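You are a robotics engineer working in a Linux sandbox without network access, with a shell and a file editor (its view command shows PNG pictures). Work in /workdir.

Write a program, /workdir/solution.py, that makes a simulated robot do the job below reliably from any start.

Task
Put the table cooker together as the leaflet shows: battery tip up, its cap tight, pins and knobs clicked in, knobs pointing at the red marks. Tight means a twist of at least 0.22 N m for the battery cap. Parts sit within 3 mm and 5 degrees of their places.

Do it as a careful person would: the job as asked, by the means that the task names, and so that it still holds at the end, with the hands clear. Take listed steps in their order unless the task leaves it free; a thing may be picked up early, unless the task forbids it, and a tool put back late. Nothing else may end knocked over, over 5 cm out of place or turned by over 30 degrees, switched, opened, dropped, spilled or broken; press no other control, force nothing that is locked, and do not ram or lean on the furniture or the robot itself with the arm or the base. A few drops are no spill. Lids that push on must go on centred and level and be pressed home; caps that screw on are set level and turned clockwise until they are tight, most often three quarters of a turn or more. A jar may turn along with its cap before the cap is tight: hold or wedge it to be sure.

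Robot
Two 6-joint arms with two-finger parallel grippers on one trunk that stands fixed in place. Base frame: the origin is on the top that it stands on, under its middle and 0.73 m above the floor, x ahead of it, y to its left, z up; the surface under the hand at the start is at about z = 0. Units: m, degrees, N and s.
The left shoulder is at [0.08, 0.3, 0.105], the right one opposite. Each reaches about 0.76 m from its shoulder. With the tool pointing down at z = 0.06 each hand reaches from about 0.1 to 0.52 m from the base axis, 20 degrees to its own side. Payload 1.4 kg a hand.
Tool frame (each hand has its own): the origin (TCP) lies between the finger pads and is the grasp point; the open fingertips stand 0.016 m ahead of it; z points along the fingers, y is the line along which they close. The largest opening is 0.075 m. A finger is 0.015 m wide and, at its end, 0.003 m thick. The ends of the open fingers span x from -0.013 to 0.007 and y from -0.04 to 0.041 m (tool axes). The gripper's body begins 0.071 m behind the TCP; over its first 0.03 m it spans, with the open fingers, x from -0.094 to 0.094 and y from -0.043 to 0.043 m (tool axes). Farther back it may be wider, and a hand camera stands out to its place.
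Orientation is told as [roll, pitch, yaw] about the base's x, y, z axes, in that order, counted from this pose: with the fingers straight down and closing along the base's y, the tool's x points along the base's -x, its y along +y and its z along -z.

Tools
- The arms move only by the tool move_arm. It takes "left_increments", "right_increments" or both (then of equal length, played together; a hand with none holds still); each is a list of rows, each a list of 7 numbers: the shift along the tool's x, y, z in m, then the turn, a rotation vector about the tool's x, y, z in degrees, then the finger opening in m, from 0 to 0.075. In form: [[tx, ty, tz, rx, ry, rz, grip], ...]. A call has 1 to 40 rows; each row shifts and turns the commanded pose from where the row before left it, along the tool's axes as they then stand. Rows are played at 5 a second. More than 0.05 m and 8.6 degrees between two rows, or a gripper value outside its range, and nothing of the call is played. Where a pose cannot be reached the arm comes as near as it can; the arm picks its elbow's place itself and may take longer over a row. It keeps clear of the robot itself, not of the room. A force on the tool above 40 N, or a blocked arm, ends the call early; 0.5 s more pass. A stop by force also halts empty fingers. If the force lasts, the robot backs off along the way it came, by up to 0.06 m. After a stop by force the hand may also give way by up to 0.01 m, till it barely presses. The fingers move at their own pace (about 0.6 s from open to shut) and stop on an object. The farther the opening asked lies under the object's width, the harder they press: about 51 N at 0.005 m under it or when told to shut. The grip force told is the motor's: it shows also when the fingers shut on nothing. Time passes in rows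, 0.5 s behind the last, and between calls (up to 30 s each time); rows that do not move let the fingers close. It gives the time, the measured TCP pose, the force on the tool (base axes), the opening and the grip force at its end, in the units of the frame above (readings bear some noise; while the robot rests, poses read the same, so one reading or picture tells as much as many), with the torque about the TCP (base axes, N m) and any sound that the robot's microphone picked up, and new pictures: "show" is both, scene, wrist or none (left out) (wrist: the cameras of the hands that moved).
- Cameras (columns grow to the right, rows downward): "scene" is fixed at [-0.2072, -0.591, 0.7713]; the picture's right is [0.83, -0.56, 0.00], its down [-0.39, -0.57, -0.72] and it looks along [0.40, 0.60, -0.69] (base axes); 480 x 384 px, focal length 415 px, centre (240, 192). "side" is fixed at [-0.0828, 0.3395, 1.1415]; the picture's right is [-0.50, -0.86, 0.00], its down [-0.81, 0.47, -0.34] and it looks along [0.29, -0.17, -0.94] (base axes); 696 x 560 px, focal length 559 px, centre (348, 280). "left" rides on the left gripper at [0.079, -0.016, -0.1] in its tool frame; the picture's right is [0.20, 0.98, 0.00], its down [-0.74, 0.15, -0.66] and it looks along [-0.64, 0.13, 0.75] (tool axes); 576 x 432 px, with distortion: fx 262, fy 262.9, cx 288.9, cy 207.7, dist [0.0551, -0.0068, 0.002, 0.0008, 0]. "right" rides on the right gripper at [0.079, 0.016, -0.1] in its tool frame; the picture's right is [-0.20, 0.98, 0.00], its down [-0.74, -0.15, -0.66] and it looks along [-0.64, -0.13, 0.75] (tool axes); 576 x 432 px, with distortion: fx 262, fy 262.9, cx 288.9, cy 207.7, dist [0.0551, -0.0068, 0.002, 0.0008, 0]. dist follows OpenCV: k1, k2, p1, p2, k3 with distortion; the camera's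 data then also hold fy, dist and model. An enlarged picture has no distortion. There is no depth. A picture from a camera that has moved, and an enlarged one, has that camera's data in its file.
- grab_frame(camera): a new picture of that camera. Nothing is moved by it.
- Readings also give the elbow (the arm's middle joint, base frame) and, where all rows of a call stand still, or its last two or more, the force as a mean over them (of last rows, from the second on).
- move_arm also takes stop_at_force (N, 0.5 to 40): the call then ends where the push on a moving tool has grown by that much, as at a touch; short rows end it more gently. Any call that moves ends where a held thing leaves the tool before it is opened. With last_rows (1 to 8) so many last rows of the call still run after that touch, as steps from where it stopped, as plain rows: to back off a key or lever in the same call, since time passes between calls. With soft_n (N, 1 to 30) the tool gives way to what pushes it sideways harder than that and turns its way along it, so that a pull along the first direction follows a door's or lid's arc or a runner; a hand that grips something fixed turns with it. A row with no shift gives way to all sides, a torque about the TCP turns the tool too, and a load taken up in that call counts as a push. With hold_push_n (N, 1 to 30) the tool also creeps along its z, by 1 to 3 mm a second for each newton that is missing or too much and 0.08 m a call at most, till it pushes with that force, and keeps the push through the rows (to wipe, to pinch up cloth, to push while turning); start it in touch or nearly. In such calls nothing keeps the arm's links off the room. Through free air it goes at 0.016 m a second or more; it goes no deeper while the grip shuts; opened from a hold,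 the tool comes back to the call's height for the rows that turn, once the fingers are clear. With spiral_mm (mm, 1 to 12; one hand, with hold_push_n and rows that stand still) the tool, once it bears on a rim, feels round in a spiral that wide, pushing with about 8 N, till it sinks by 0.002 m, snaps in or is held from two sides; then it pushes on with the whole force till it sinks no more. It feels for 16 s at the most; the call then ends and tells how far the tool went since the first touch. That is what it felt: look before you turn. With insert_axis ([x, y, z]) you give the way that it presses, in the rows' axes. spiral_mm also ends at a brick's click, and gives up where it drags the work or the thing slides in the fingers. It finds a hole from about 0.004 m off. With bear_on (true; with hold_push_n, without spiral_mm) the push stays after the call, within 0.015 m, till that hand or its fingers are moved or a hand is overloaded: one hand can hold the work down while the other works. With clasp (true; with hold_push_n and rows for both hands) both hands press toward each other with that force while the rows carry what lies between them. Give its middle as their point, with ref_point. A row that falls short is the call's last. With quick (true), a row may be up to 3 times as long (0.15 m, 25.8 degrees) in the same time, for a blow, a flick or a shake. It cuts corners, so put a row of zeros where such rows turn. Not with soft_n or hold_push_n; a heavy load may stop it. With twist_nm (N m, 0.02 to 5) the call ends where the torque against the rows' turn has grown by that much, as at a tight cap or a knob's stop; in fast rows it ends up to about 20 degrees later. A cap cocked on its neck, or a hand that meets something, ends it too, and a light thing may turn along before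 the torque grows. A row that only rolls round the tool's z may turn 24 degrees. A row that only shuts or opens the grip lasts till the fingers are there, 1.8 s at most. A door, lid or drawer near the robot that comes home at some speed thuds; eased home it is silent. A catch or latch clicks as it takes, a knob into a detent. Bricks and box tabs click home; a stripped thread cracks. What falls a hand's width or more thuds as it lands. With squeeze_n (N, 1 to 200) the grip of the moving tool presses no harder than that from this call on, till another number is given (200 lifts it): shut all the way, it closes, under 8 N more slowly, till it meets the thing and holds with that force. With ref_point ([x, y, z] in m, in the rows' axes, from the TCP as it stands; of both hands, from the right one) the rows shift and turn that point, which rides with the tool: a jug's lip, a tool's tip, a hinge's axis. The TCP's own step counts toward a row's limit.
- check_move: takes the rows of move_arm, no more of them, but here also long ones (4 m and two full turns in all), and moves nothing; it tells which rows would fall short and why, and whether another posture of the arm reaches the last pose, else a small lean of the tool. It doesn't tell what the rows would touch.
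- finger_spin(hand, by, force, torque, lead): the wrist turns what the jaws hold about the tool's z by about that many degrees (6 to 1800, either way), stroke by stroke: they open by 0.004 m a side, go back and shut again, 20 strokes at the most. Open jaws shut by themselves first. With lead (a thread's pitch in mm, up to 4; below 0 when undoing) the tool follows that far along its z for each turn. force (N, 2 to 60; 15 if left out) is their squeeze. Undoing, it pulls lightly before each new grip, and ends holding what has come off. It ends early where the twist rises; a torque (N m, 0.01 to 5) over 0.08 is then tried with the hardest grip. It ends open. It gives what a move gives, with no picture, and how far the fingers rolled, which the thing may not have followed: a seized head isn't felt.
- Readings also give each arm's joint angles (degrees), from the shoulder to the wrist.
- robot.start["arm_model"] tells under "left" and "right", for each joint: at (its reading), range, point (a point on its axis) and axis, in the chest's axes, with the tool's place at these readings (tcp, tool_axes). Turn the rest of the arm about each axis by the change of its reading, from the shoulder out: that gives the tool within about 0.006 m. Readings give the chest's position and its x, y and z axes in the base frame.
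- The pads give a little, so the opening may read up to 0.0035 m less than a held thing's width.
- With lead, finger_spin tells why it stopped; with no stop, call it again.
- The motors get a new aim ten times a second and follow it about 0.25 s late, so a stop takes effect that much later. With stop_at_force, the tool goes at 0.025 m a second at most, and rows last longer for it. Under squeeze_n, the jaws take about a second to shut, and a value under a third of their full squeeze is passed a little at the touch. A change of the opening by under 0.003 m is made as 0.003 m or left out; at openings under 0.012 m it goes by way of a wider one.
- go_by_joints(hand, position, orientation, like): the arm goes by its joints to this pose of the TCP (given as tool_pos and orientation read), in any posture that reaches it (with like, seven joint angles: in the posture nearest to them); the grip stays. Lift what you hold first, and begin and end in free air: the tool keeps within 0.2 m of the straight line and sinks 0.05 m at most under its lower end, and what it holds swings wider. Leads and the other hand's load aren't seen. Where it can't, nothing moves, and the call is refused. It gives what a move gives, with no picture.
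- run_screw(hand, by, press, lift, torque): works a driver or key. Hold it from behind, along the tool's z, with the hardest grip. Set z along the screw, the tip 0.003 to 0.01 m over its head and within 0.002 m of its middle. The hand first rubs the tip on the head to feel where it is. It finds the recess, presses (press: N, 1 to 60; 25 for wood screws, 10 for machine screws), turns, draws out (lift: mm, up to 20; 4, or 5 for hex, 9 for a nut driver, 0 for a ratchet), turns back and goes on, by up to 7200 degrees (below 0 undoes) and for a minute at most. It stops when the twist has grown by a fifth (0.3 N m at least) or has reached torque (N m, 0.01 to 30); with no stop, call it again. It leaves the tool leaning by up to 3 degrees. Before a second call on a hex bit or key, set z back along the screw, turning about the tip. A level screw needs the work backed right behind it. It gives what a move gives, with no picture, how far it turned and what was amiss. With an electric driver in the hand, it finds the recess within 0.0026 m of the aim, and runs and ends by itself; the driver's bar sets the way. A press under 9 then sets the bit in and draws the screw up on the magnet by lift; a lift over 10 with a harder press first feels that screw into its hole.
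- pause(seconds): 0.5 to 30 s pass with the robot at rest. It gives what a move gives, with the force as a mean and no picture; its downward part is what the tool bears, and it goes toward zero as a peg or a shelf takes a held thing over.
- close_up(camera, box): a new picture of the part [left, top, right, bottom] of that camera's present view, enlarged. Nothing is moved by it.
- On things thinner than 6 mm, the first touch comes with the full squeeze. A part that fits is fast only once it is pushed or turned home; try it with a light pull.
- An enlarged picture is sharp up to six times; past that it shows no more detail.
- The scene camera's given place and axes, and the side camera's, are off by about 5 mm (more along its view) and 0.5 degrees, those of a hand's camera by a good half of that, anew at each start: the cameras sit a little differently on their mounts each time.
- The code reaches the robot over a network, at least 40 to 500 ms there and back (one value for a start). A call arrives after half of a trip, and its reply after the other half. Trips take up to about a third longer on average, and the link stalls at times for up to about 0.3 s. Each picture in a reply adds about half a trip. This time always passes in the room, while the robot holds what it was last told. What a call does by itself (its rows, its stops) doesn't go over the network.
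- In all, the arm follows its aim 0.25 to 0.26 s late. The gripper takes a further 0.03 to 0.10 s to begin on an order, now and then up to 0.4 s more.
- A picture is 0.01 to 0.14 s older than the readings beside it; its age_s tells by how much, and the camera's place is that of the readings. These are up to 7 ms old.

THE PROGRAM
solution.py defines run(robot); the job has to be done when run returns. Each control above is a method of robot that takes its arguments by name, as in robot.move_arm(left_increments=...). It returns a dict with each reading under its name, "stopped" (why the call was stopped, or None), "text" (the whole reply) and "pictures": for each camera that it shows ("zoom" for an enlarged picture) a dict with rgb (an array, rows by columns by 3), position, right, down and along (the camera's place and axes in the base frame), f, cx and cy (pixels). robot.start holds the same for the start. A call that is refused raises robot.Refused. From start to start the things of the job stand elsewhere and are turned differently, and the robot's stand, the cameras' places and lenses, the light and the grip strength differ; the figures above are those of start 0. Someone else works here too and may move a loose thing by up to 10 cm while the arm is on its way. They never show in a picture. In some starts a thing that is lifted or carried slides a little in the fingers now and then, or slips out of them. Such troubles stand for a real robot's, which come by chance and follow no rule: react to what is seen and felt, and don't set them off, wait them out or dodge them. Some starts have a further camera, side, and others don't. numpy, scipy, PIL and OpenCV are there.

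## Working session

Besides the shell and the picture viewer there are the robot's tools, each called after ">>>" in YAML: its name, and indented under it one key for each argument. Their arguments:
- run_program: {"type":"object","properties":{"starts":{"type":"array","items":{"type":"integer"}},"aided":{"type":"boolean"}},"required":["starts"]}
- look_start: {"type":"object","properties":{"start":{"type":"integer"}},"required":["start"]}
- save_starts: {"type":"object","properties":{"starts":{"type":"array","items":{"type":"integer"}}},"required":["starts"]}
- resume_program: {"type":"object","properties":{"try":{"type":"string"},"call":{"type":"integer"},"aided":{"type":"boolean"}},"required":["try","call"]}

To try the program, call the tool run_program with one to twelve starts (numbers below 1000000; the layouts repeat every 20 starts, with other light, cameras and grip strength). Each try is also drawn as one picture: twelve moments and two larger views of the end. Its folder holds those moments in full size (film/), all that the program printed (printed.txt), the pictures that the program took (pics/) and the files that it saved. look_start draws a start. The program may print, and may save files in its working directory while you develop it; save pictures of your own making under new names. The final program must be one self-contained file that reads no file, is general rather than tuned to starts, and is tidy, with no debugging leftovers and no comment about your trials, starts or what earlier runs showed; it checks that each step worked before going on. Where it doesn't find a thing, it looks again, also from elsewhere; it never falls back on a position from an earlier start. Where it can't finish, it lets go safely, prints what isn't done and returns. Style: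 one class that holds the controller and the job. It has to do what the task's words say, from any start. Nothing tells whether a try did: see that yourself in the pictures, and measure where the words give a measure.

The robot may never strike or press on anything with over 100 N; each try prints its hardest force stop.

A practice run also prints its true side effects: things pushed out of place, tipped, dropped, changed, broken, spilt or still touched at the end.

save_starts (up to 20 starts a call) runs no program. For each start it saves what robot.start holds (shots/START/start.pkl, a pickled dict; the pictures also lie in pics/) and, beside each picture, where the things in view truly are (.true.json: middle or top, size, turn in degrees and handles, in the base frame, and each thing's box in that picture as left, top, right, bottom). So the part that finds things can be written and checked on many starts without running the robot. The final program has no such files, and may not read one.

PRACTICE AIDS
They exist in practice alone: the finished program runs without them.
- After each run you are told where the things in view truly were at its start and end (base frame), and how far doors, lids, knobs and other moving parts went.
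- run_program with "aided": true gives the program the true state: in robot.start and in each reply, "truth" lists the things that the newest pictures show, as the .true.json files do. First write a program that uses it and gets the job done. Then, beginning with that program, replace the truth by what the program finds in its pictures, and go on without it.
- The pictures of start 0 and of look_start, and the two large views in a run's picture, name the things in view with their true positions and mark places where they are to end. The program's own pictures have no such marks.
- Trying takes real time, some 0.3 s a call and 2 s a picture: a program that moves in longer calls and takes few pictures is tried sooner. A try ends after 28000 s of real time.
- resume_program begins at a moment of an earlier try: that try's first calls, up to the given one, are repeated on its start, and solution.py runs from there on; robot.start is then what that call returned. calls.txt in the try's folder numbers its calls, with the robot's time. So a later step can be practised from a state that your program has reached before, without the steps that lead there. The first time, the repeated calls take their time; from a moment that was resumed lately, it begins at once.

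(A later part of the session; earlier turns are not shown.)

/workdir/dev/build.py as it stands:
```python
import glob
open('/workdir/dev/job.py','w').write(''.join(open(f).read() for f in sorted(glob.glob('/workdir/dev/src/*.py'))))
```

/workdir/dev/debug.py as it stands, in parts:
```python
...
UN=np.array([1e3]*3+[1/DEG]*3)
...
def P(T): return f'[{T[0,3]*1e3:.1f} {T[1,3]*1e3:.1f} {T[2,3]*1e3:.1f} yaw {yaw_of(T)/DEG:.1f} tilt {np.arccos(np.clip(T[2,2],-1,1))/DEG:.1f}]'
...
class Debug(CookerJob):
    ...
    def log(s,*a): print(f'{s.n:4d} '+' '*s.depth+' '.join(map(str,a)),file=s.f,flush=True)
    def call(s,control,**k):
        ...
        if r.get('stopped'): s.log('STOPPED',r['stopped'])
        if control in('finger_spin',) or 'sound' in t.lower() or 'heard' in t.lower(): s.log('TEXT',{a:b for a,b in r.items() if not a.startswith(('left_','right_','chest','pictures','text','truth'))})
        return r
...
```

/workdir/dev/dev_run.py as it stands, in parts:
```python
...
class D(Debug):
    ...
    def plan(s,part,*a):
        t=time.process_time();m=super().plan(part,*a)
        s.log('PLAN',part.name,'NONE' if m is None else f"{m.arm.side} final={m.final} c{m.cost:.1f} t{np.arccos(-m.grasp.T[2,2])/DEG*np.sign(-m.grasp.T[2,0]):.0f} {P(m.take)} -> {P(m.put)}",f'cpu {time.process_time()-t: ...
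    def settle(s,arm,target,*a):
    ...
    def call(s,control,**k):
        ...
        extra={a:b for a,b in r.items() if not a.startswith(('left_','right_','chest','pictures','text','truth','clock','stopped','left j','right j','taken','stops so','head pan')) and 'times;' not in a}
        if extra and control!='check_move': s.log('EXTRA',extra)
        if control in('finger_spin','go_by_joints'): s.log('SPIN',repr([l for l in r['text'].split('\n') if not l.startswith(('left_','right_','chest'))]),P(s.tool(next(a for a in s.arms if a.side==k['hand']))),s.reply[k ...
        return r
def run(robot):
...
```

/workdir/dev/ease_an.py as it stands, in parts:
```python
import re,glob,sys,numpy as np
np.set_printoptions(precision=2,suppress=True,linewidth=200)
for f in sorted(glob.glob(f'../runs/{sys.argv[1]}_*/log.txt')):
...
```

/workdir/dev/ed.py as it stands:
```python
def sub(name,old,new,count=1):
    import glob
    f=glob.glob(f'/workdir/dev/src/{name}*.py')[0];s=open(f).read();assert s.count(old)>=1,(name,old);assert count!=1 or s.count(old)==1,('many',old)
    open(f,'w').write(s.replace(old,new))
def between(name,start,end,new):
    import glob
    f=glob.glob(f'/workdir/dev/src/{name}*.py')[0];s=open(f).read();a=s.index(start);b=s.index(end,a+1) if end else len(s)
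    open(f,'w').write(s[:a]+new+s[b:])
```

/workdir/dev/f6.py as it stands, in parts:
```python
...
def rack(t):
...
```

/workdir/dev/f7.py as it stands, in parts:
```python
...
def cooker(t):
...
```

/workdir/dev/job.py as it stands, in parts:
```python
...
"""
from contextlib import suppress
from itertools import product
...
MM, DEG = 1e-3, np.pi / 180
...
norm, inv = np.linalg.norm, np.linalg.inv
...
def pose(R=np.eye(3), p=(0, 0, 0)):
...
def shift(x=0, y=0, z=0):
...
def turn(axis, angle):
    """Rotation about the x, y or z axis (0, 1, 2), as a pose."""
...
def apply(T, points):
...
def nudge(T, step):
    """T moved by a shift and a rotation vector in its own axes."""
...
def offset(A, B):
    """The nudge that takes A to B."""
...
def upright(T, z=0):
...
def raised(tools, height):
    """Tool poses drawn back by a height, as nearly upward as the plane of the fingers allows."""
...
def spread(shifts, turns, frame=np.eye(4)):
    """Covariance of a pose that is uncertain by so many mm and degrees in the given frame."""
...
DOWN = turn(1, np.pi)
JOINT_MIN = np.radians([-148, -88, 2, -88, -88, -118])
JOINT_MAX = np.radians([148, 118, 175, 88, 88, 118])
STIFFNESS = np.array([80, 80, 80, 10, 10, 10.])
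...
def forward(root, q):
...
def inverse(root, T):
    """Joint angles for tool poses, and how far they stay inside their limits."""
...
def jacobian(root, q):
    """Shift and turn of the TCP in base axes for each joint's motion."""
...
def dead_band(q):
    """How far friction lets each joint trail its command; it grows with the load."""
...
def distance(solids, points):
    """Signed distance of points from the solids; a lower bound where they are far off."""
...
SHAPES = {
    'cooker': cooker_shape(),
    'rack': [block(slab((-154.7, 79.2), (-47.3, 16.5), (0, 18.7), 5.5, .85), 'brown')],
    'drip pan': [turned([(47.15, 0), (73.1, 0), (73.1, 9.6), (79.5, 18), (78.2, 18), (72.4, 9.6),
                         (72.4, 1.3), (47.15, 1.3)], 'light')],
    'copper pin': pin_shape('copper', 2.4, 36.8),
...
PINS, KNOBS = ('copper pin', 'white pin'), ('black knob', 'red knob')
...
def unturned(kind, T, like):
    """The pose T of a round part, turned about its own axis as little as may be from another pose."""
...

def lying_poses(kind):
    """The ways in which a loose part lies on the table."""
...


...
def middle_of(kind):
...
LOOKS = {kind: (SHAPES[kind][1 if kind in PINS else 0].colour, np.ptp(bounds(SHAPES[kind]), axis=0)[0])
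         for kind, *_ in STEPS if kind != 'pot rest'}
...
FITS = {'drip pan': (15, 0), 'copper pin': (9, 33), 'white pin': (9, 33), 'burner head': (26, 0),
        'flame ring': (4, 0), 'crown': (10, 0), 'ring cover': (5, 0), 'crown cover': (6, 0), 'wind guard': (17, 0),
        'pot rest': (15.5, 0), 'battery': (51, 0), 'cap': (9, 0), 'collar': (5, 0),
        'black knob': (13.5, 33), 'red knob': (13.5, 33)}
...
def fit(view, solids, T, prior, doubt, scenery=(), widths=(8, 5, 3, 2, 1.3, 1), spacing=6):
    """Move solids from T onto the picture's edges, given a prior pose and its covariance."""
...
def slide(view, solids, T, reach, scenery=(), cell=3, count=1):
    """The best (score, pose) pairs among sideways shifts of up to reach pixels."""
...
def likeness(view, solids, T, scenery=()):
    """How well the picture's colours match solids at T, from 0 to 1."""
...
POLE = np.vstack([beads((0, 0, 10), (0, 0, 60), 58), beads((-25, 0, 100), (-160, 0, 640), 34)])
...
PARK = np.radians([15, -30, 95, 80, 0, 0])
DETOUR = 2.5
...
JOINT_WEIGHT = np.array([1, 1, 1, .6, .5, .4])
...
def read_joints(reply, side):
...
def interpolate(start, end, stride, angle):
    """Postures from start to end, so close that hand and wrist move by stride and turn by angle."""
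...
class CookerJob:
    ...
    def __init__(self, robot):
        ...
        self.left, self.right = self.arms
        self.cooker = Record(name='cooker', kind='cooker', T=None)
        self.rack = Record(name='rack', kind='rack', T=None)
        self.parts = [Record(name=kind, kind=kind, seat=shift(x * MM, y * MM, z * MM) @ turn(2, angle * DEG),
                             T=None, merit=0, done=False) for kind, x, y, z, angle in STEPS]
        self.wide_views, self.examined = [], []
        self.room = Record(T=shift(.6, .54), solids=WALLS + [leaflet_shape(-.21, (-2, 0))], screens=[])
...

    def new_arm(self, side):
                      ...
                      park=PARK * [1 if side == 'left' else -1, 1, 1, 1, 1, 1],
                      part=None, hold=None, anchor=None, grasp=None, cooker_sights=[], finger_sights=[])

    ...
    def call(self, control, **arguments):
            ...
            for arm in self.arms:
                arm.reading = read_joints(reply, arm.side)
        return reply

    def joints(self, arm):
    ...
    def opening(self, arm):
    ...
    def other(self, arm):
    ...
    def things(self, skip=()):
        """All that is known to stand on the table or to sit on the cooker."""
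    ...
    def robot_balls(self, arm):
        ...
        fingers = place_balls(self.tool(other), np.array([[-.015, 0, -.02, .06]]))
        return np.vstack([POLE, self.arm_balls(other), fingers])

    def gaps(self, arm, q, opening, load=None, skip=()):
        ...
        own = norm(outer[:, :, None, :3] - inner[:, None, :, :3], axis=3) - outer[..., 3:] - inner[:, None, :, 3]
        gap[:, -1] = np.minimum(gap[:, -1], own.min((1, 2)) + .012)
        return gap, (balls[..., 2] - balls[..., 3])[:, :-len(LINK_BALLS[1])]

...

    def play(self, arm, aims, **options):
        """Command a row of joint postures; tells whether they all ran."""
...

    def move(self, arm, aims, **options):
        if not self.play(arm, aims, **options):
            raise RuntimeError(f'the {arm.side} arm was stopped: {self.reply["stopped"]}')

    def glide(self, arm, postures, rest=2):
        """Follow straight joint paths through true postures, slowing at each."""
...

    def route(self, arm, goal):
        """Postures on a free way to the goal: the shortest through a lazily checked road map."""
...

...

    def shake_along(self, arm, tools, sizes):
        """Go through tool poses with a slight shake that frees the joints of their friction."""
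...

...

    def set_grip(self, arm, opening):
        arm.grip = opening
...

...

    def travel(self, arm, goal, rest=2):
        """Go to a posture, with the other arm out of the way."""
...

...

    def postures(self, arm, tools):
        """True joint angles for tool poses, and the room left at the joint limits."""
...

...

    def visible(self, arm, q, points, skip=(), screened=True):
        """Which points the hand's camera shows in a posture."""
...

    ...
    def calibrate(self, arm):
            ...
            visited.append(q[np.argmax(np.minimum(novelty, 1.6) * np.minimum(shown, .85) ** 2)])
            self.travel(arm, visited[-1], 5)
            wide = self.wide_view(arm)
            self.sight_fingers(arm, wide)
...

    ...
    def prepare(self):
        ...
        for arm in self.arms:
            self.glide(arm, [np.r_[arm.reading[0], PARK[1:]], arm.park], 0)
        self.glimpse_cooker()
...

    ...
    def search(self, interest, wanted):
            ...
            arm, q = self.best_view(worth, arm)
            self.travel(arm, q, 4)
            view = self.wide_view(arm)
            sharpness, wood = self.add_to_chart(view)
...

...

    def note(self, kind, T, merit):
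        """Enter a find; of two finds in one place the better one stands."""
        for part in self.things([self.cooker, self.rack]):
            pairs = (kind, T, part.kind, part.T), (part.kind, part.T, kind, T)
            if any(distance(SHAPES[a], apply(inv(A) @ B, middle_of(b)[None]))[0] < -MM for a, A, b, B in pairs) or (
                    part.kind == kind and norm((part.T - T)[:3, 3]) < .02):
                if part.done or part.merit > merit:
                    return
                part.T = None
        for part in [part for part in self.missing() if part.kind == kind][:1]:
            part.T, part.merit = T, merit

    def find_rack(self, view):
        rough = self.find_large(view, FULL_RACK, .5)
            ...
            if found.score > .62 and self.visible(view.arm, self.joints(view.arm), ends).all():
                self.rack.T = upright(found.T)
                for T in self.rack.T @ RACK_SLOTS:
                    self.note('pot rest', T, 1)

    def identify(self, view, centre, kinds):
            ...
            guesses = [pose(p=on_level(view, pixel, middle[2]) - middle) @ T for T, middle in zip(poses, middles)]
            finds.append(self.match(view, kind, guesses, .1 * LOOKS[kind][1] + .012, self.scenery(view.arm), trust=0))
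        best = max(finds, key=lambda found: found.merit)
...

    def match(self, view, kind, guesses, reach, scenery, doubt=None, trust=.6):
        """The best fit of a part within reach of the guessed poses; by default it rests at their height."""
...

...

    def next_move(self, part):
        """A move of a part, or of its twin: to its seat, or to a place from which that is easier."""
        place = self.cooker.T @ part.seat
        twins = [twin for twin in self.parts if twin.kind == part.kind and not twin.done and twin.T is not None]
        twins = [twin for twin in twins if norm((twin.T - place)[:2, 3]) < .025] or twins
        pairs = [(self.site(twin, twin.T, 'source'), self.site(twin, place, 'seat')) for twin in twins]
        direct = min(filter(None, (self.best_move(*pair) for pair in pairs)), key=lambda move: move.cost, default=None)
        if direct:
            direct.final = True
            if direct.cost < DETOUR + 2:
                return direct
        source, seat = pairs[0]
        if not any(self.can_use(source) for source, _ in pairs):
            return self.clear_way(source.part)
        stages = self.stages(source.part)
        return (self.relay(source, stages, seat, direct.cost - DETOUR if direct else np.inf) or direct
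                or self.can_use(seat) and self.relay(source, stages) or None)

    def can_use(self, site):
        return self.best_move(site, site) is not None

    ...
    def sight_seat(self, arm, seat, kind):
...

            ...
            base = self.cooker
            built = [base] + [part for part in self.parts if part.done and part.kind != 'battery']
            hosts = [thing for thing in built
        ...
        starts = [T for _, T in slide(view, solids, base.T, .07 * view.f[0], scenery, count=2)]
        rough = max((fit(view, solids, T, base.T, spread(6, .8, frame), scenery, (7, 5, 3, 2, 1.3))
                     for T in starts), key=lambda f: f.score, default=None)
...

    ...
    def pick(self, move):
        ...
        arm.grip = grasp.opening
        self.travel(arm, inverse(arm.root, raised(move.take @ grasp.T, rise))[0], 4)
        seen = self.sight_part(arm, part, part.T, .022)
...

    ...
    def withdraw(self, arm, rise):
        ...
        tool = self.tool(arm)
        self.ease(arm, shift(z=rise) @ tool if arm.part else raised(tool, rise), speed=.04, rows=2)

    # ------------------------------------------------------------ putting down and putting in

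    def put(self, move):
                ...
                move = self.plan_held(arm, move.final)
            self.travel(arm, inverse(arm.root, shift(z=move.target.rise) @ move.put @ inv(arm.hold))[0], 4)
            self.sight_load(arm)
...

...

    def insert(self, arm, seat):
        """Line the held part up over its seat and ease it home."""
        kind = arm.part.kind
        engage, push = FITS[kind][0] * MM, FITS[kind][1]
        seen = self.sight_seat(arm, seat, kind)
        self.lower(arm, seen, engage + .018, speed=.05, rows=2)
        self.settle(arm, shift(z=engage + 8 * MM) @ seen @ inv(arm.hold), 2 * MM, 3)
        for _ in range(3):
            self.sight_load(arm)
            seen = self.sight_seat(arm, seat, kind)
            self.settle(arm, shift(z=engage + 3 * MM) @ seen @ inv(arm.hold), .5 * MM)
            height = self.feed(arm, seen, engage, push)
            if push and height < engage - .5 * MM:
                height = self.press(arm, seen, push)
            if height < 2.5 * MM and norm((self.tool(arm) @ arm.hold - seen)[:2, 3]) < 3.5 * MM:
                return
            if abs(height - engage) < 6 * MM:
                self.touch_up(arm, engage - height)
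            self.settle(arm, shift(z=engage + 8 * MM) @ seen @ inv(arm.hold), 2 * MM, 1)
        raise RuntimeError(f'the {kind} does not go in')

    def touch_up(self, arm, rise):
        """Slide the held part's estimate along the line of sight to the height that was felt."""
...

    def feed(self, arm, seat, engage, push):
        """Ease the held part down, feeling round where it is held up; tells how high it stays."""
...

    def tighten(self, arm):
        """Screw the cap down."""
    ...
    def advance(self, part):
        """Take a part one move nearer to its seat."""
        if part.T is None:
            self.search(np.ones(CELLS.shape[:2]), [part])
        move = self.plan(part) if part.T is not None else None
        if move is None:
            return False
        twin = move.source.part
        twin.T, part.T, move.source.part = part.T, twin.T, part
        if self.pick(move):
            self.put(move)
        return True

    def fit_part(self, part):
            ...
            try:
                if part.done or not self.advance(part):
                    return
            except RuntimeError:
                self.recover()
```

```bash
cd /workdir/dev; python - <<'EOF'
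from ed import *
sub('1',"from contextlib import suppress","import re\nfrom contextlib import suppress")
# ---- planning: the farthest twin first
between('9a','    def next_move(','    def can_use','''    def next_move(self, part):
        """A move of a part, or of its twin that is hardest to reach: to its seat, or to where that is easier."""
        place = self.cooker.T @ part.seat
        twins = [twin for twin in self.parts if twin.kind == part.kind and not twin.done and twin.T is not None]
        twins.sort(key=lambda twin: (norm((twin.T - place)[:2, 3]) > .025, -norm((twin.T - self.left.root)[:2, 3])))
        source = next(filter(self.can_use, (self.site(twin, twin.T, 'source') for twin in twins)), None)
        if source is None:
            return self.clear_way(twins[0])
        seat = self.site(source.part, place, 'seat')
        direct = self.best_move(source, seat)
        if direct:
            direct.final = True
            if direct.cost < DETOUR + 2:
                return direct
        stages = self.stages(source.part)
        return (self.relay(source, stages, seat, direct.cost - DETOUR if direct else np.inf) or direct
                or self.can_use(seat) and self.relay(source, stages))

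''')
# ---- search: false finds
between('8','    def note(','    def find_rack','''    def note(self, kind, T, merit):
        """Enter a find; of two finds in one place the better one stands."""
        for thing in self.things():
            if overlap(thing, Record(kind=kind, T=T)):
                if thing.done or thing.merit > merit:
                    return
                thing.T = None
        for part in [part for part in self.missing() if part.kind == kind][:1]:
            part.T, part.merit = T, merit

''')
sub('8','''                self.rack.T = upright(found.T)
''','''                self.rack.T = upright(found.T)
                for part in self.things([self.cooker, self.rack]):
                    part.T = None if overlap(part, self.rack) else part.T
''')
sub('3','''def lying_poses''','''def overlap(first, second):
    """Whether two things cannot both be where they are said to be."""
    depths = [distance(SHAPES[a.kind], apply(inv(a.T) @ b.T, middle_of(b.kind)[None]))[0]
              for a, b in ((first, second), (second, first))]
    return min(depths) < -MM or first.kind == second.kind and norm((first.T - second.T)[:3, 3]) < .02


def lying_poses''')
sub('6',"Record(name='cooker', kind='cooker', T=None)","Record(name='cooker', kind='cooker', T=None, done=True)")
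sub('6',"Record(name='rack', kind='rack', T=None)","Record(name='rack', kind='rack', T=None, done=True)")
between('8','    def match(',None,'''    def match(self, view, kind, guesses, reach, scenery, doubt=None, first_sight=False):
        """The best fit of a part within reach of the guessed poses; by default it rests at their height."""
        solids, middle, eye = SHAPES[kind], middle_of(kind), view.T[:3, 3]
        scale = view.f[0] / norm(apply(guesses[0], middle) - eye)
        widths = np.maximum((7, 5, 3, 2, 1.5, 1.3), scale * (.35 if kind == 'cap' else .15) * MM)
        starts = [(score, T, guess) for guess in guesses
                  for score, T in slide(view, solids, guess, reach * scale, scenery, count=1 + (len(guesses) < 3))]
        best = Record(kind=kind, T=guesses[0], score=0, merit=0)
        for _, T, guess in sorted(starts, key=lambda start: -start[0])[:4]:
            old, ray = apply(guess, middle), apply(T, middle) - eye
            if doubt is None:
                T = pose(p=eye + ray * (old - eye)[2] / ray[2] - old) @ guess
                slack = spread((10, 10, 8 if first_sight and kind in PINS else 2.5), (.7, .7, 15),
                               inv(T) @ pose(p=apply(T, middle)))
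                slack += spread(0, (3, 3, 0), pose(p=middle)) * (kind in PINS)
                found = fit(view, solids, T, T, slack, scenery, widths)
            else:
                found = fit(view, solids, pose(p=eye + ray - old) @ guess, guess, doubt, scenery, widths)
            found.kind, found.T = kind, unturned(kind, found.T, guess)
            found.merit = found.score * np.sqrt(max(likeness(view, solids, found.T, scenery), 0 if first_sight else .6))
            best = max(best, found, key=lambda f: f.merit)
        return best

''')
sub('8',"finds.append(self.match(view, kind, guesses, .1 * LOOKS[kind][1] + .012, self.scenery(view.arm), trust=0))","""reach = .1 * LOOKS[kind][1] + .012
            finds.append(self.match(view, kind, guesses, reach, self.scenery(view.arm), first_sight=True))""")
# ---- moving
sub('6',"part=None, hold=None, anchor=None, grasp=None, cooker_sights","part=None, hold=None, anchor=None, grasp=None, barred=[], cooker_sights")
sub('6',"        self.wide_views, self.examined = [], []","        self.wide_views, self.examined, self.snapped = [], [], False")
sub('6','''                arm.reading = read_joints(reply, arm.side)
''','''                arm.reading = read_joints(reply, arm.side)
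        self.snapped |= any(sound in str(reply.get('heard')) for sound in ('snap', 'click'))
''')
sub('6',"return np.vstack([POLE, self.arm_balls(other), fingers])","return np.vstack([POLE, np.vstack([self.arm_balls(other), fingers]) + [0, 0, 0, .02]])")
sub('6','''        gap[:, -1] = np.minimum(gap[:, -1], own.min((1, 2)) + .012)
''','''        gap[:, -1] = np.minimum(gap[:, -1], own.min((1, 2)))
        for barred in arm.barred:
            gap[:, -1] = np.minimum(gap[:, -1], .15 * (norm((q - barred) * JOINT_WEIGHT, axis=1) - .2))
''')
between('6','    def play(','    def move(','''    def rows(self, arm, aims):
        """The increments that take the commanded pose through joint postures."""
        poses = forward(arm.told_root, np.vstack([arm.aim, aims]))
        steps = offset(poses[:-1], poses[1:])
        return np.c_[steps[:, :3], steps[:, 3:] / DEG, np.full(len(steps), arm.grip)].tolist()

    def play(self, arm, aims, **options):
        """Command a row of joint postures; tells whether they all ran."""
        aims = np.clip(aims, JOINT_MIN, JOINT_MAX)
        for first in range(0, len(aims), 40):
            batch = aims[first:first + 40]
            reply = self.call('move_arm', **{arm.side + '_increments': self.rows(arm, batch)}, **options)
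            fell_short = 'out of reach' in reply['text'] and abs(arm.reading - batch[-1]).max() > 5 * DEG
            arm.aim = arm.reading if reply['stopped'] or fell_short else batch[-1]
            if reply['stopped'] or fell_short:
                return False
        return True

    def in_reach(self, arm, aims):
        """Ask whether the arm would follow postures; the first that it would not is barred from now on."""
        aims = np.array(aims)[np.unique(np.linspace(0, len(aims) - 1, 40).round().astype(int))]
        text = self.call('check_move', **{arm.side + '_increments': self.rows(arm, aims)})['text']
        short = re.search(r'short: row (\\d+)', text)
        if short:
            arm.barred.append(aims[int(short[1]) - 1] + arm.zero)
        return not short

    def realign(self, arm):
        """Give the commanded pose anew as a whole, since increments let it drift."""
        T = forward(arm.told_root, arm.aim)
        angles = Rotation.from_matrix((T @ inv(DOWN))[:3, :3]).as_euler('xyz', degrees=True)
        with suppress(self.robot.Refused):
            self.call('go_by_joints', hand=arm.side, position=T[:3, 3].tolist(), orientation=angles.tolist(),
                      like=self.reply[arm.side + '_joint angles'])

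''')
sub('6','''raise RuntimeError(f'the {arm.side} arm was stopped: {self.reply["stopped"]}')''','''raise RuntimeError(f'the {arm.side} arm was held up: {self.reply["stopped"] or "out of reach"}')''')
between('6','    def glide(','    def route(','''    def paced(self, arm, postures):
        """Aims along straight joint paths through true postures, slowing at each."""
        aims = [arm.aim]
        for q in postures:
            end = q - arm.zero + arm.sag
            count = int(1.3 * len(interpolate(aims[-1], end, .04, 7.5 * DEG))) + 1
            pace = np.minimum(np.minimum(np.arange(count) + 1, count - np.arange(count)), max(count / 5, 1))
            aims += list(aims[-1] + (end - aims[-1]) * (np.cumsum(pace) / pace.sum())[:, None])
        return aims[1:]

''')
between('6','    def shake_along(','    def set_grip(','''    def lead(self, arm, force, torque=0.):
        """How far the joints must be led for the hand's load to push straight down and twist clockwise."""
        tool = self.tool(arm)
        lever = (tool @ arm.hold - tool)[:3, 3] if arm.part else np.zeros(3)
        wrench = np.r_[-force * Z, np.cross(lever, -force * Z) - torque * Z]
        return wrench @ jacobian(arm.root, self.joints(arm)) / STIFFNESS

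    def follow(self, arm, tools, slack, force=0., **options):
        """Go through tool poses, each joint led by a multiple of its dead band that slack gives for the postures."""
        q, room = self.postures(arm, tools)
        if room.min() < -3 * DEG:
            raise RuntimeError(f'the {arm.side} arm does not reach that far')
        aims = q - arm.zero + arm.sag + slack(q) * dead_band(q[-1]) + self.lead(arm, force)
        self.move(arm, np.vstack([interpolate(arm.aim, aims[0], .03, 7 * DEG)[1:-1], aims]), **options)

    def sweep(self, arm, tools, force=0., **options):
        """Go smoothly through tool poses, with each joint led ahead of its friction."""
        def ahead(q):
            pace = np.gradient(q, axis=0)
            return np.tanh(4 * pace / (abs(pace).max(0) + .02 * DEG))
        self.follow(arm, tools, ahead, force, **options)

    def ease(self, arm, target, speed=.02, rows=11, force=0.):
        """Go straight to a tool pose with a slight shake that frees the joints and dies away over so many rows."""
        start = forward(arm.root, arm.aim + arm.zero - arm.sag)
        way = offset(start, target)
        count = int(max(norm(way[:3]) / (.2 * speed), norm(way[3:]) / (2 * DEG))) + 1
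        tools = nudge(start, way * np.minimum(np.arange(1, count + rows + 2) / count, 1)[:, None])
        sizes = np.r_[np.full(count, 2.5), np.linspace(2.5, 1.1, rows), 0]
        shake = (sizes * np.resize([0, 1, 0, -1], len(sizes))[::-1])[:, None] * [1.3, 1, -1, 1, 1, 1]
        self.follow(arm, tools, lambda q: shake, force, quick=True)

    def settle(self, arm, target, tolerance, tries=3):
        """Bring the tool, or the part in it, to rest within a tolerance, learning how the joints sag."""
        goal, point = inverse(arm.root, target)[0], arm.hold if arm.part else np.eye(4)
        for _ in range(tries):
            self.ease(arm, target, speed=.04)
            error = offset(self.tool(arm) @ point, target @ point)
            miss = ((target - self.tool(arm)) @ point)[:3, 3]
            arm.sag = np.clip(arm.sag + .6 * (goal - self.joints(arm)), -DEG, DEG)
            if max(norm(miss * [1, 1, .4]), .04 * norm(error[3:])) < tolerance:
                break
        return error

''')
between('6','    def travel(','    def postures(','''    def travel(self, arm, goal, rest=2, beyond=()):
        """Go to a posture with the other arm out of the way, if the tool poses beyond it are in reach as well."""
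        self.park(self.other(arm))
        self.realign(arm)
        self.make_way(arm, goal, rest, [inverse(arm.root, T)[0] - arm.zero for T in beyond])

    def make_way(self, arm, goal, rest=0, beyond=()):
        for _ in range(4):
            aims = self.paced(arm, self.route(arm, goal))
            if self.in_reach(arm, [*aims, *beyond]):
                return self.move(arm, aims + aims[-1:] * rest)
            if norm((arm.barred[-1] - goal) * JOINT_WEIGHT) < .25:
                break
        raise RuntimeError(f'the {arm.side} arm cannot get there')

    def parked(self, arm):
        return abs(self.joints(arm) - arm.park).max() < 6 * DEG

    def park(self, arm):
        if not self.parked(arm):
            self.make_way(arm, arm.park)

''')
sub('7',"self.glide(arm, [np.r_[arm.reading[0], PARK[1:]], arm.park], 0)","self.move(arm, self.paced(arm, [np.r_[arm.reading[0], PARK[1:]], arm.park]))")
sub('7','''            self.travel(arm, visited[-1], 5)
''','''            if not self.visit(arm, visited[-1]):
                continue
''')
sub('7','''    def visible(''','''    def visit(self, arm, q):
        """Go to a viewpoint; tells whether the arm got there."""
        with suppress(RuntimeError):
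            self.travel(arm, q, 5)
            return True
        return False

    def visible(''')
sub('8','''            self.travel(arm, q, 4)
''','''            if not self.visit(arm, q):
                continue
''')
# ---- handling
sub('9b',"if part.done and part.kind != 'battery']","if part.done]")
sub('9b',"spread(6, .8, frame)","spread((5, 5, 2), (.35, .35, 1), frame)")
sub('9b',"self.travel(arm, inverse(arm.root, raised(move.take @ grasp.T, rise))[0], 4)","self.travel(arm, inverse(arm.root, raised(move.take @ grasp.T, rise))[0], 4, [move.take @ grasp.T])")
sub('9b',"self.travel(arm, inverse(arm.root, shift(z=move.target.rise) @ move.put @ inv(arm.hold))[0], 4)","""tool = move.put @ inv(arm.hold)
            self.travel(arm, inverse(arm.root, shift(z=move.target.rise) @ tool)[0], 4, [tool])""")
sub('9b',"speed=.04, rows=2)\n\n    # ---","speed=.04, rows=3)\n\n    # ---")
between('9b','    def insert(','    def touch_up','''    def insert(self, arm, seat):
        """Line the held part up over its seat and ease it home."""
        kind = arm.part.kind
        engage, push = FITS[kind][0] * MM, FITS[kind][1]
        seen, self.snapped = self.sight_seat(arm, seat, kind), False
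        self.lower(arm, seen, engage + .018, speed=.05, rows=3)
        for attempt in range(3):
            self.settle(arm, shift(z=engage + 6 * MM) @ seen @ inv(arm.hold), 1.5 * MM, 2)
            self.sight_load(arm)
            seen = self.sight_seat(arm, seat, kind)
            self.settle(arm, shift(z=engage + 3 * MM) @ seen @ inv(arm.hold), .6 * MM)
            height = self.feed(arm, seen, engage, attempt > 0 or not push)
            if push and height < engage + 1.5 * MM:
                self.press(arm, push)
            if self.snapped or not push and height < 2.5 * MM:
                return
            if abs(height - engage) < 6 * MM:
                self.touch_up(arm, engage - height)
        raise RuntimeError(f'the {kind} does not go in')

''')
between('9b','    def feed(','    def tighten','''    def feed(self, arm, seat, engage, feel):
        """Ease the held part down, feeling round once where it is held up; tells how high it stays."""
        height = self.lower(arm, seat, engage - 2 * MM, speed=.012, rows=7)
        for _ in range(10):
            aim = max(height - (2 * MM if height > engage - 4 * MM else .015), -MM)
            before, height = height, self.lower(arm, seat, aim, speed=.015, rows=7, force=3)
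            stalled = before - height < .8 * MM
            if height < 1.2 * MM or stalled and not feel:
                break
            if stalled:
                height, feel = self.feel_round(arm, seat, height), False
        return height

    def feel_round(self, arm, seat, height):
        """Bear lightly on the rim and go round in a widening spiral until the part sinks."""
        for turns in np.linspace(0, 2, 25) + [[0], [2], [4]]:
            path = (.4 + .85 * turns) * MM * np.array([np.cos(2 * np.pi * turns), np.sin(2 * np.pi * turns)])
            self.sweep(arm, shift(*path, height) @ seat @ inv(arm.hold), 4)
            if self.height(arm, seat) < height - MM:
                break
        return self.height(arm, seat)

    def bear(self, arm, force, torque=0.):
        """Push the held part straight down and twist it clockwise, wherever it is."""
        aim = arm.reading + arm.sag + self.lead(arm, force, torque)
        self.move(arm, np.vstack([interpolate(arm.aim, aim, .008, 2.5 * DEG)[1:], aim]))

    def press(self, arm, push):
        """Push the held part down, harder and harder, until it snaps in."""
        for force in np.arange(8, push + 1, 5):
            if not self.snapped:
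                self.bear(arm, force)
        self.relax(arm)

    def turning_arc(self, arm):
        """The free tool poses clockwise round the held cap, 5 degrees apart, and which of them is the present one."""
        axis = pose(p=(self.tool(arm) @ arm.hold)[:3, 3])
        tools = axis @ turn(2, np.arange(120, -121, -5) * DEG) @ inv(axis) @ self.tool(arm)
        free = self.postures(arm, tools)[1] > 4 * DEG
        free &= self.crowding(arm, tools[:, None], arm.grasp.release, arm.part) < np.inf
        back, ahead = [np.argmin(np.r_[side, False]) for side in (free[23::-1], free[25:])]
        return tools[24 - back:25 + ahead], back

''')
sub('9b','''        move = self.plan(part) if part.T is not None else None
        if move is None:
            return False
        twin = move.source.part
        twin.T, part.T, move.source.part = part.T, twin.T, part
        if self.pick(move):
            self.put(move)
        return True
''','''        if part.T is None:
            raise RuntimeError(f'the {part.name} is nowhere to be seen')
        move = self.plan(part)
        twin = move.source.part
        if twin.kind == part.kind:
            twin.T, part.T, move.source.part = part.T, twin.T, part
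        if self.pick(move):
            self.put(move)
''')
sub('9b','''                if part.done or not self.advance(part):
                    return
''','''                if not part.done:
                    self.advance(part)
''')
EOF
python build.py; python -c "import job"; grep -n "glide\|shake_along\|trust" job.py; sed -n '/def tighten/,/def check_seat/p' job.py; grep -h "knob\|lower\|bear\|EXTRA" ../runs/017*5[24]/log.txt | tail -42 | cut -c1-170
```

```text
    def tighten(self, arm):
        """Screw the cap down."""
        self.relax(arm)
        for _ in range(2):
            reply = self.call('finger_spin', hand=arm.side, by=720, force=15, torque=.3, lead=2)
            break
        arm.aim, arm.grip, arm.part = arm.reading, self.opening(arm), None

    def check_seat(self, arm, part, final):
 369      lower 11.7 -> 19.5 [-0.49  0.82 19.47  0.86  0.1   0.14] F [-2.4, -5.1, 7.3]
 371     match black knob v371 merit 0.51 score 0.55
 371     match black knob v371 merit 0.72 score 0.75
 371     > sight_seat right [192.7 29.8 64.5 yaw -5.6 tilt 0.0] black knob 
 378      lower 8.5 -> 19.7 [ 0.53  0.31 19.68  1.28 -0.44  0.06] F [0.4, 2.6, 15.8]
 382      lower 12.0 -> 19.9 [-0.04  0.51 19.92  1.1   0.03  0.34] F [-0.3, -1.8, 11.2]
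 384     match black knob v384 merit 0.75 score 0.78
 384     > sight_seat right [192.7 29.8 64.5 yaw -5.6 tilt 0.0] black knob 
 391      lower 8.5 -> 20.0 [-0.47  0.35 19.96  1.2  -0.44  0.02] F [-0.6, -1.8, 13.2]
 395      lower 12.3 -> 20.3 [-0.06  0.45 20.26  1.08 -0.5  -0.  ] F [-0.4, 1.0, 11.5]
 396    ! insert: RuntimeError('the black knob does not go in')
 396   ! put: RuntimeError('the black knob does not go in')
 396  ! advance: RuntimeError('the black knob does not go in')
 400    match black knob v400 merit 0.66 score 0.77
 403     lower 6.0 -> 7.6 [ -2.19 -10.53   7.6   -2.44   0.35  -0.35] F [-0.3, -1.0, 6.0]
 404     lower 2.0 -> 7.1 [-1.7  -9.87  7.14 -1.9   0.07 -0.36] F [-2.2, -4.3, 10.1]
 407  > advance black knob[160.0 -100.0 0.0 yaw 0.0 tilt 0.0] 
 407   PLAN black knob left final=True c0.1 t0 [160.0 -100.0 0.0 yaw 0.0 tilt 0.0] -> [192.7 29.8 64.5 yaw -5.6 tilt 0.0] cpu 0
 410    > sight_part left black knob[160.0 -100.0 0.0 yaw 0.0 tilt 0.0] [160.0 -100.0 0.0 yaw 0.0 tilt 0.0] 0.022 
 411     match black knob v411 merit 0.57 score 0.74
 415    > sight_part left black knob[160.0 -100.0 0.0 yaw 0.0 tilt 0.0] [163.0 -101.2 10.8 yaw -0.8 tilt 0.6] 0.008 
 416     match black knob v416 merit 0.51 score 0.66
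 420    match black knob v420 merit 0.49 score 0.63
 420    match black knob v420 merit 0.49 score 0.63
 422    match black knob v422 merit 0.56 score 0.63
 422    match black knob v422 merit 0.56 score 0.63
 422     > sight_seat left [192.7 29.8 64.5 yaw -5.6 tilt 0.0] black knob 
 424     lower 31.5 -> 29.5 [-0.45  3.22 29.54  0.66  0.39  0.23] F [0.0, 0.3, -1.1]
 426     match black knob v426 merit 0.57 score 0.63
 426     match black knob v426 merit 0.57 score 0.63
 426     > sight_seat left [192.7 29.8 64.5 yaw -5.6 tilt 0.0] black knob 
 433      lower 8.5 -> 10.7 [ 0.69 -0.72 10.69 -0.24 -0.26  0.13] F [2.1, -2.1, 0.5]
 434      lower 2.7 -> 9.3 [ 1.06 -0.84  9.3  -0.8  -0.5   0.14] F [-0.2, 0.1, 2.4]
 435      bear (np.int64(8),) F [2.5, -1.8, 4.4] T [0.05, 0.03, -0.04] at [192.51  28.87  73.95] lead [-0.05  1.25  1.29  0.93  2.32 -0.24]
 436      bear (np.int64(13),) F [2.8, -4.1, 12.0] T [0.07, 0.09, -0.02] at [192.32  28.9   73.15] lead [-0.1   2.18  2.25  1.39  3.68 -0.3 ]
 437      bear (np.int64(18),) F [2.4, -1.7, 15.5] T [0.07, 0.05, -0.11] at [191.88  29.26  72.74] lead [-0.14  3.15  3.32  1.45  4.81 -0.24]
 438      EXTRA {'heard': 'snap'}
 438      bear (np.int64(23),) F [1.2, -0.5, 19.2] T [0.11, 0.06, 0.02] at [191.56  29.93  71.24] lead [-0.19  4.17  3.96  1.88  5.99 -0.28]
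    self.bear(arm, force)
  File "/workdir/dev/dev_run.py", line 31, in bear
    super().bear(arm,*a);s.log('bear',a,'F',s.reply[arm.side+'_contact_force'],'T',s.reply[arm.side+'_torque'],'at',(s.tool(arm)@arm.hold)[:3,3]*1e3,'lead',(arm.aim-arm.r
  File "/workdir/dev/job.py", line 1867, in bear
```

```bash
cd /workdir/dev; cat > exper.py <<'EOF'
from debug import *
def txt(r): return [l for l in r['text'].split('\n') if not l.startswith(('left_','right_','chest','clock','head'))]
def trials(j,plan):
    normal=j.insert
    def insert(arm,seat):
        kind=arm.part.kind;engage=FITS[kind][0]*MM;seen=j.sight_seat(arm,seat,kind);j.lower(arm,seen,engage+.018,speed=.05,rows=3);lo=type(j).__mro__[2].lower
        for n,(mode,dx,dy) in enumerate(plan):
            j.settle(arm,shift(z=engage+6*MM)@seen@inv(arm.hold),1.5*MM,1)
            if n%3==0 or mode!='tap': j.sight_load(arm);seen=j.sight_seat(arm,seat,kind)
            place=shift(dx*MM,dy*MM)@seen;at=lambda:((j.tool(arm)@arm.hold-seen)[:3,3]*1e3).round(1)
            j.settle(arm,shift(z=engage+3*MM)@place@inv(arm.hold),.6*MM,2);a=at()
            h=lo(j,arm,place,engage-2*MM,speed=.012,rows=7);b=at();h=lo(j,arm,place,h-2*MM,speed=.015,rows=7,force=3);c=at();d=''
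            t,cl,n0=time.time(),j.reply['clock'],j.n
            if h>engage-1.5*MM and mode=='own': j.feel_round(arm,place,h);d=f'{at()} calls {j.n-n0}'
            if h>engage-1.5*MM and mode=='builtin':
                ax=(forward(arm.told_root,arm.aim)[:3,:3].T@-Z).tolist();r=j.call('move_arm',**{arm.side+'_increments':[[0]*7]*2},hold_push_n=5,spiral_mm=5,insert_axis=ax)
                d=f'{at()} F {r[arm.side+"_contact_force"]} {txt(r)}';j.call('pause',seconds=1);d+=f' then F {j.reply[arm.side+"_contact_force"]}'
                arm.aim=arm.reading;j.ease(arm,shift(z=.025)@j.tool(arm),rows=3);d+=f' up {at()}';j.realign(arm)
            j.log('TRIAL',mode,dx,dy,a,b,c,d,f'real {time.time()-t:.0f} sim {j.reply["clock"]-cl:.0f}' if d else '')
        j.insert=normal;normal(arm,seat)
    j.insert=insert
TAPS=[('tap',x,y) for x,y in((0,0),(1,0),(-1,0),(0,1),(0,-1),(2,0),(-2,0),(0,2),(0,-2))]
SEEK=[(m,x,y) for x,y in((2.5,1),(-1,3),(-2.5,-2)) for m in('own','builtin')]
def collar(j): trials(j,TAPS+SEEK)
def battery(j): trials(j,TAPS[:1]+TAPS[5:]+SEEK[:4])
def loose_cap(j):
    def insert(arm,seat):
        if arm.part.kind!='cap': return normal(arm,seat)
        seen=j.sight_seat(arm,seat,'cap');j.lower(arm,seen,.03,speed=.05,rows=3);j.settle(arm,shift(z=.018)@seen@inv(arm.hold),1.5*MM,2)
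        j.sight_load(arm);j.seen=seen=j.sight_seat(arm,seat,'cap');j.settle(arm,shift(z=.014)@seen@inv(arm.hold),.6*MM);j.feed(arm,seen,.009,True)
    normal=j.insert;j.insert=insert
def state(j,arm,tag):
    r=j.reply;e=offset(j.seen,j.tool(arm)@arm.hold)*UN
    j.log('CAP',tag,e,'T',r[arm.side+'_torque'],'F',r[arm.side+'_contact_force'],'lag',(arm.aim-arm.reading)/DEG,'open',r[arm.side+'_opening'])
def look(j,arm,tag):
    s=j.sight_seat(arm,j.cooker.T@j.parts[14].seat,'cap');v=j.zoom(arm,'cap',s,.015);f=j.match(v,'cap',[s@shift(z=.005)],.01,j.scenery(arm)[-2:-1] if arm.part else j.scenery(arm)[-1:],spread((2,2,5),3));j.log('CAPLOOK',tag,offset(s,f.T)*UN,f.score,P(s))
def spin(j):
    loose_cap(j)
    def tighten(arm):
        j.relax(arm);state(j,arm,'start');j.log('ARC',len(j.turning_arc(arm)[0]),j.turning_arc(arm)[1],arm.reading/DEG)
        for by in (60,120,360,360,60):
            r=j.call('finger_spin',hand=arm.side,by=by,force=15,torque=.3,lead=2);state(j,arm,by);j.log(arm.reading/DEG);arm.grip=j.opening(arm);look(j,arm,by)
        arm.aim,arm.part=arm.reading,None
    j.tighten=tighten
def strokes(j):
    loose_cap(j)
    def tighten(arm):
        j.relax(arm);state(j,arm,'start');total=0
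        for stroke in range(9):
            arc,now=j.turning_arc(arm);j.log('ARC',len(arc),now)
            if stroke:
                j.let_go(arm);arm.part=j.parts[14];first=max(len(arc)-25,0);j.sweep(arm,arc[first:now+1][::-1]);j.settle(arm,arc[first],MM,2);j.set_grip(arm,0);now=first
            for k in range(now,len(arc)-2,2):
                j.sweep(arm,shift(z=(j.tool(arm)-arc[k])[2,3])@arc[k:k+3],3);total+=10;state(j,arm,total)
                if abs((arm.aim-arm.reading)[5])>4*DEG: break
            else: look(j,arm,total);continue
            break
        for t in (0,.3,.5,.5,.7,.9,1.2,1.5,2,2.5):
            j.bear(arm,3,t);j.call('pause',seconds=1);state(j,arm,f'twist {t}')
            if 'crack' in str(j.reply.get('heard')): break
        j.let_go(arm);look(j,arm,'end')
    j.tighten=tighten
EOF
python - <<'EOF'
s=open('dev_run.py').read()
s=s.replace("if extra and control!='check_move': s.log('EXTRA',extra)","if extra and control!='check_move': s.log('EXTRA',extra)\n        if control=='check_move' and ('short' in r['text'] or not hasattr(s,'cm')): s.cm=1;s.log('CHECKMOVE',list(r)[:6],r['text'][:330].replace('\\n',' '))")
s=s.replace("if control in('finger_spin','go_by_joints')","if control in('finger_spin',)")
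s=s.replace("s.log('PLAN',part.name,'NONE' if m is None else","s.log('PLAN',m.source.part.name,s.daring or '',")
s=s.replace("    def settle(s","    def realign(s,arm):\n        q=arm.reading;super().realign(arm);d=abs(arm.reading-q).max()/DEG\n        if d>1.5: s.log('REALIGN',(arm.reading-q)/DEG)\n    def settle(s")
open('dev_run.py','w').write(s)
EOF
echo '{"limit":1500,"55":{"exp":["collar"],"only":[15,16,17,18]},"56":{"exp":["battery","spin"],"only":[13,14,5]},"57":{"only":[0,1,2,3,4,5,6]},"58":{"exp":["strokes"],"only":[13,14,17,18]},"59":{"exp":["spin"],"only":[13,14,1,2]},"60":{"only":[1,2,3,4,6]}}' > cfg.json; cat ../solution.py
```

```text
import sys;sys.path.insert(0,'/workdir/dev')
from dev_run import run
```

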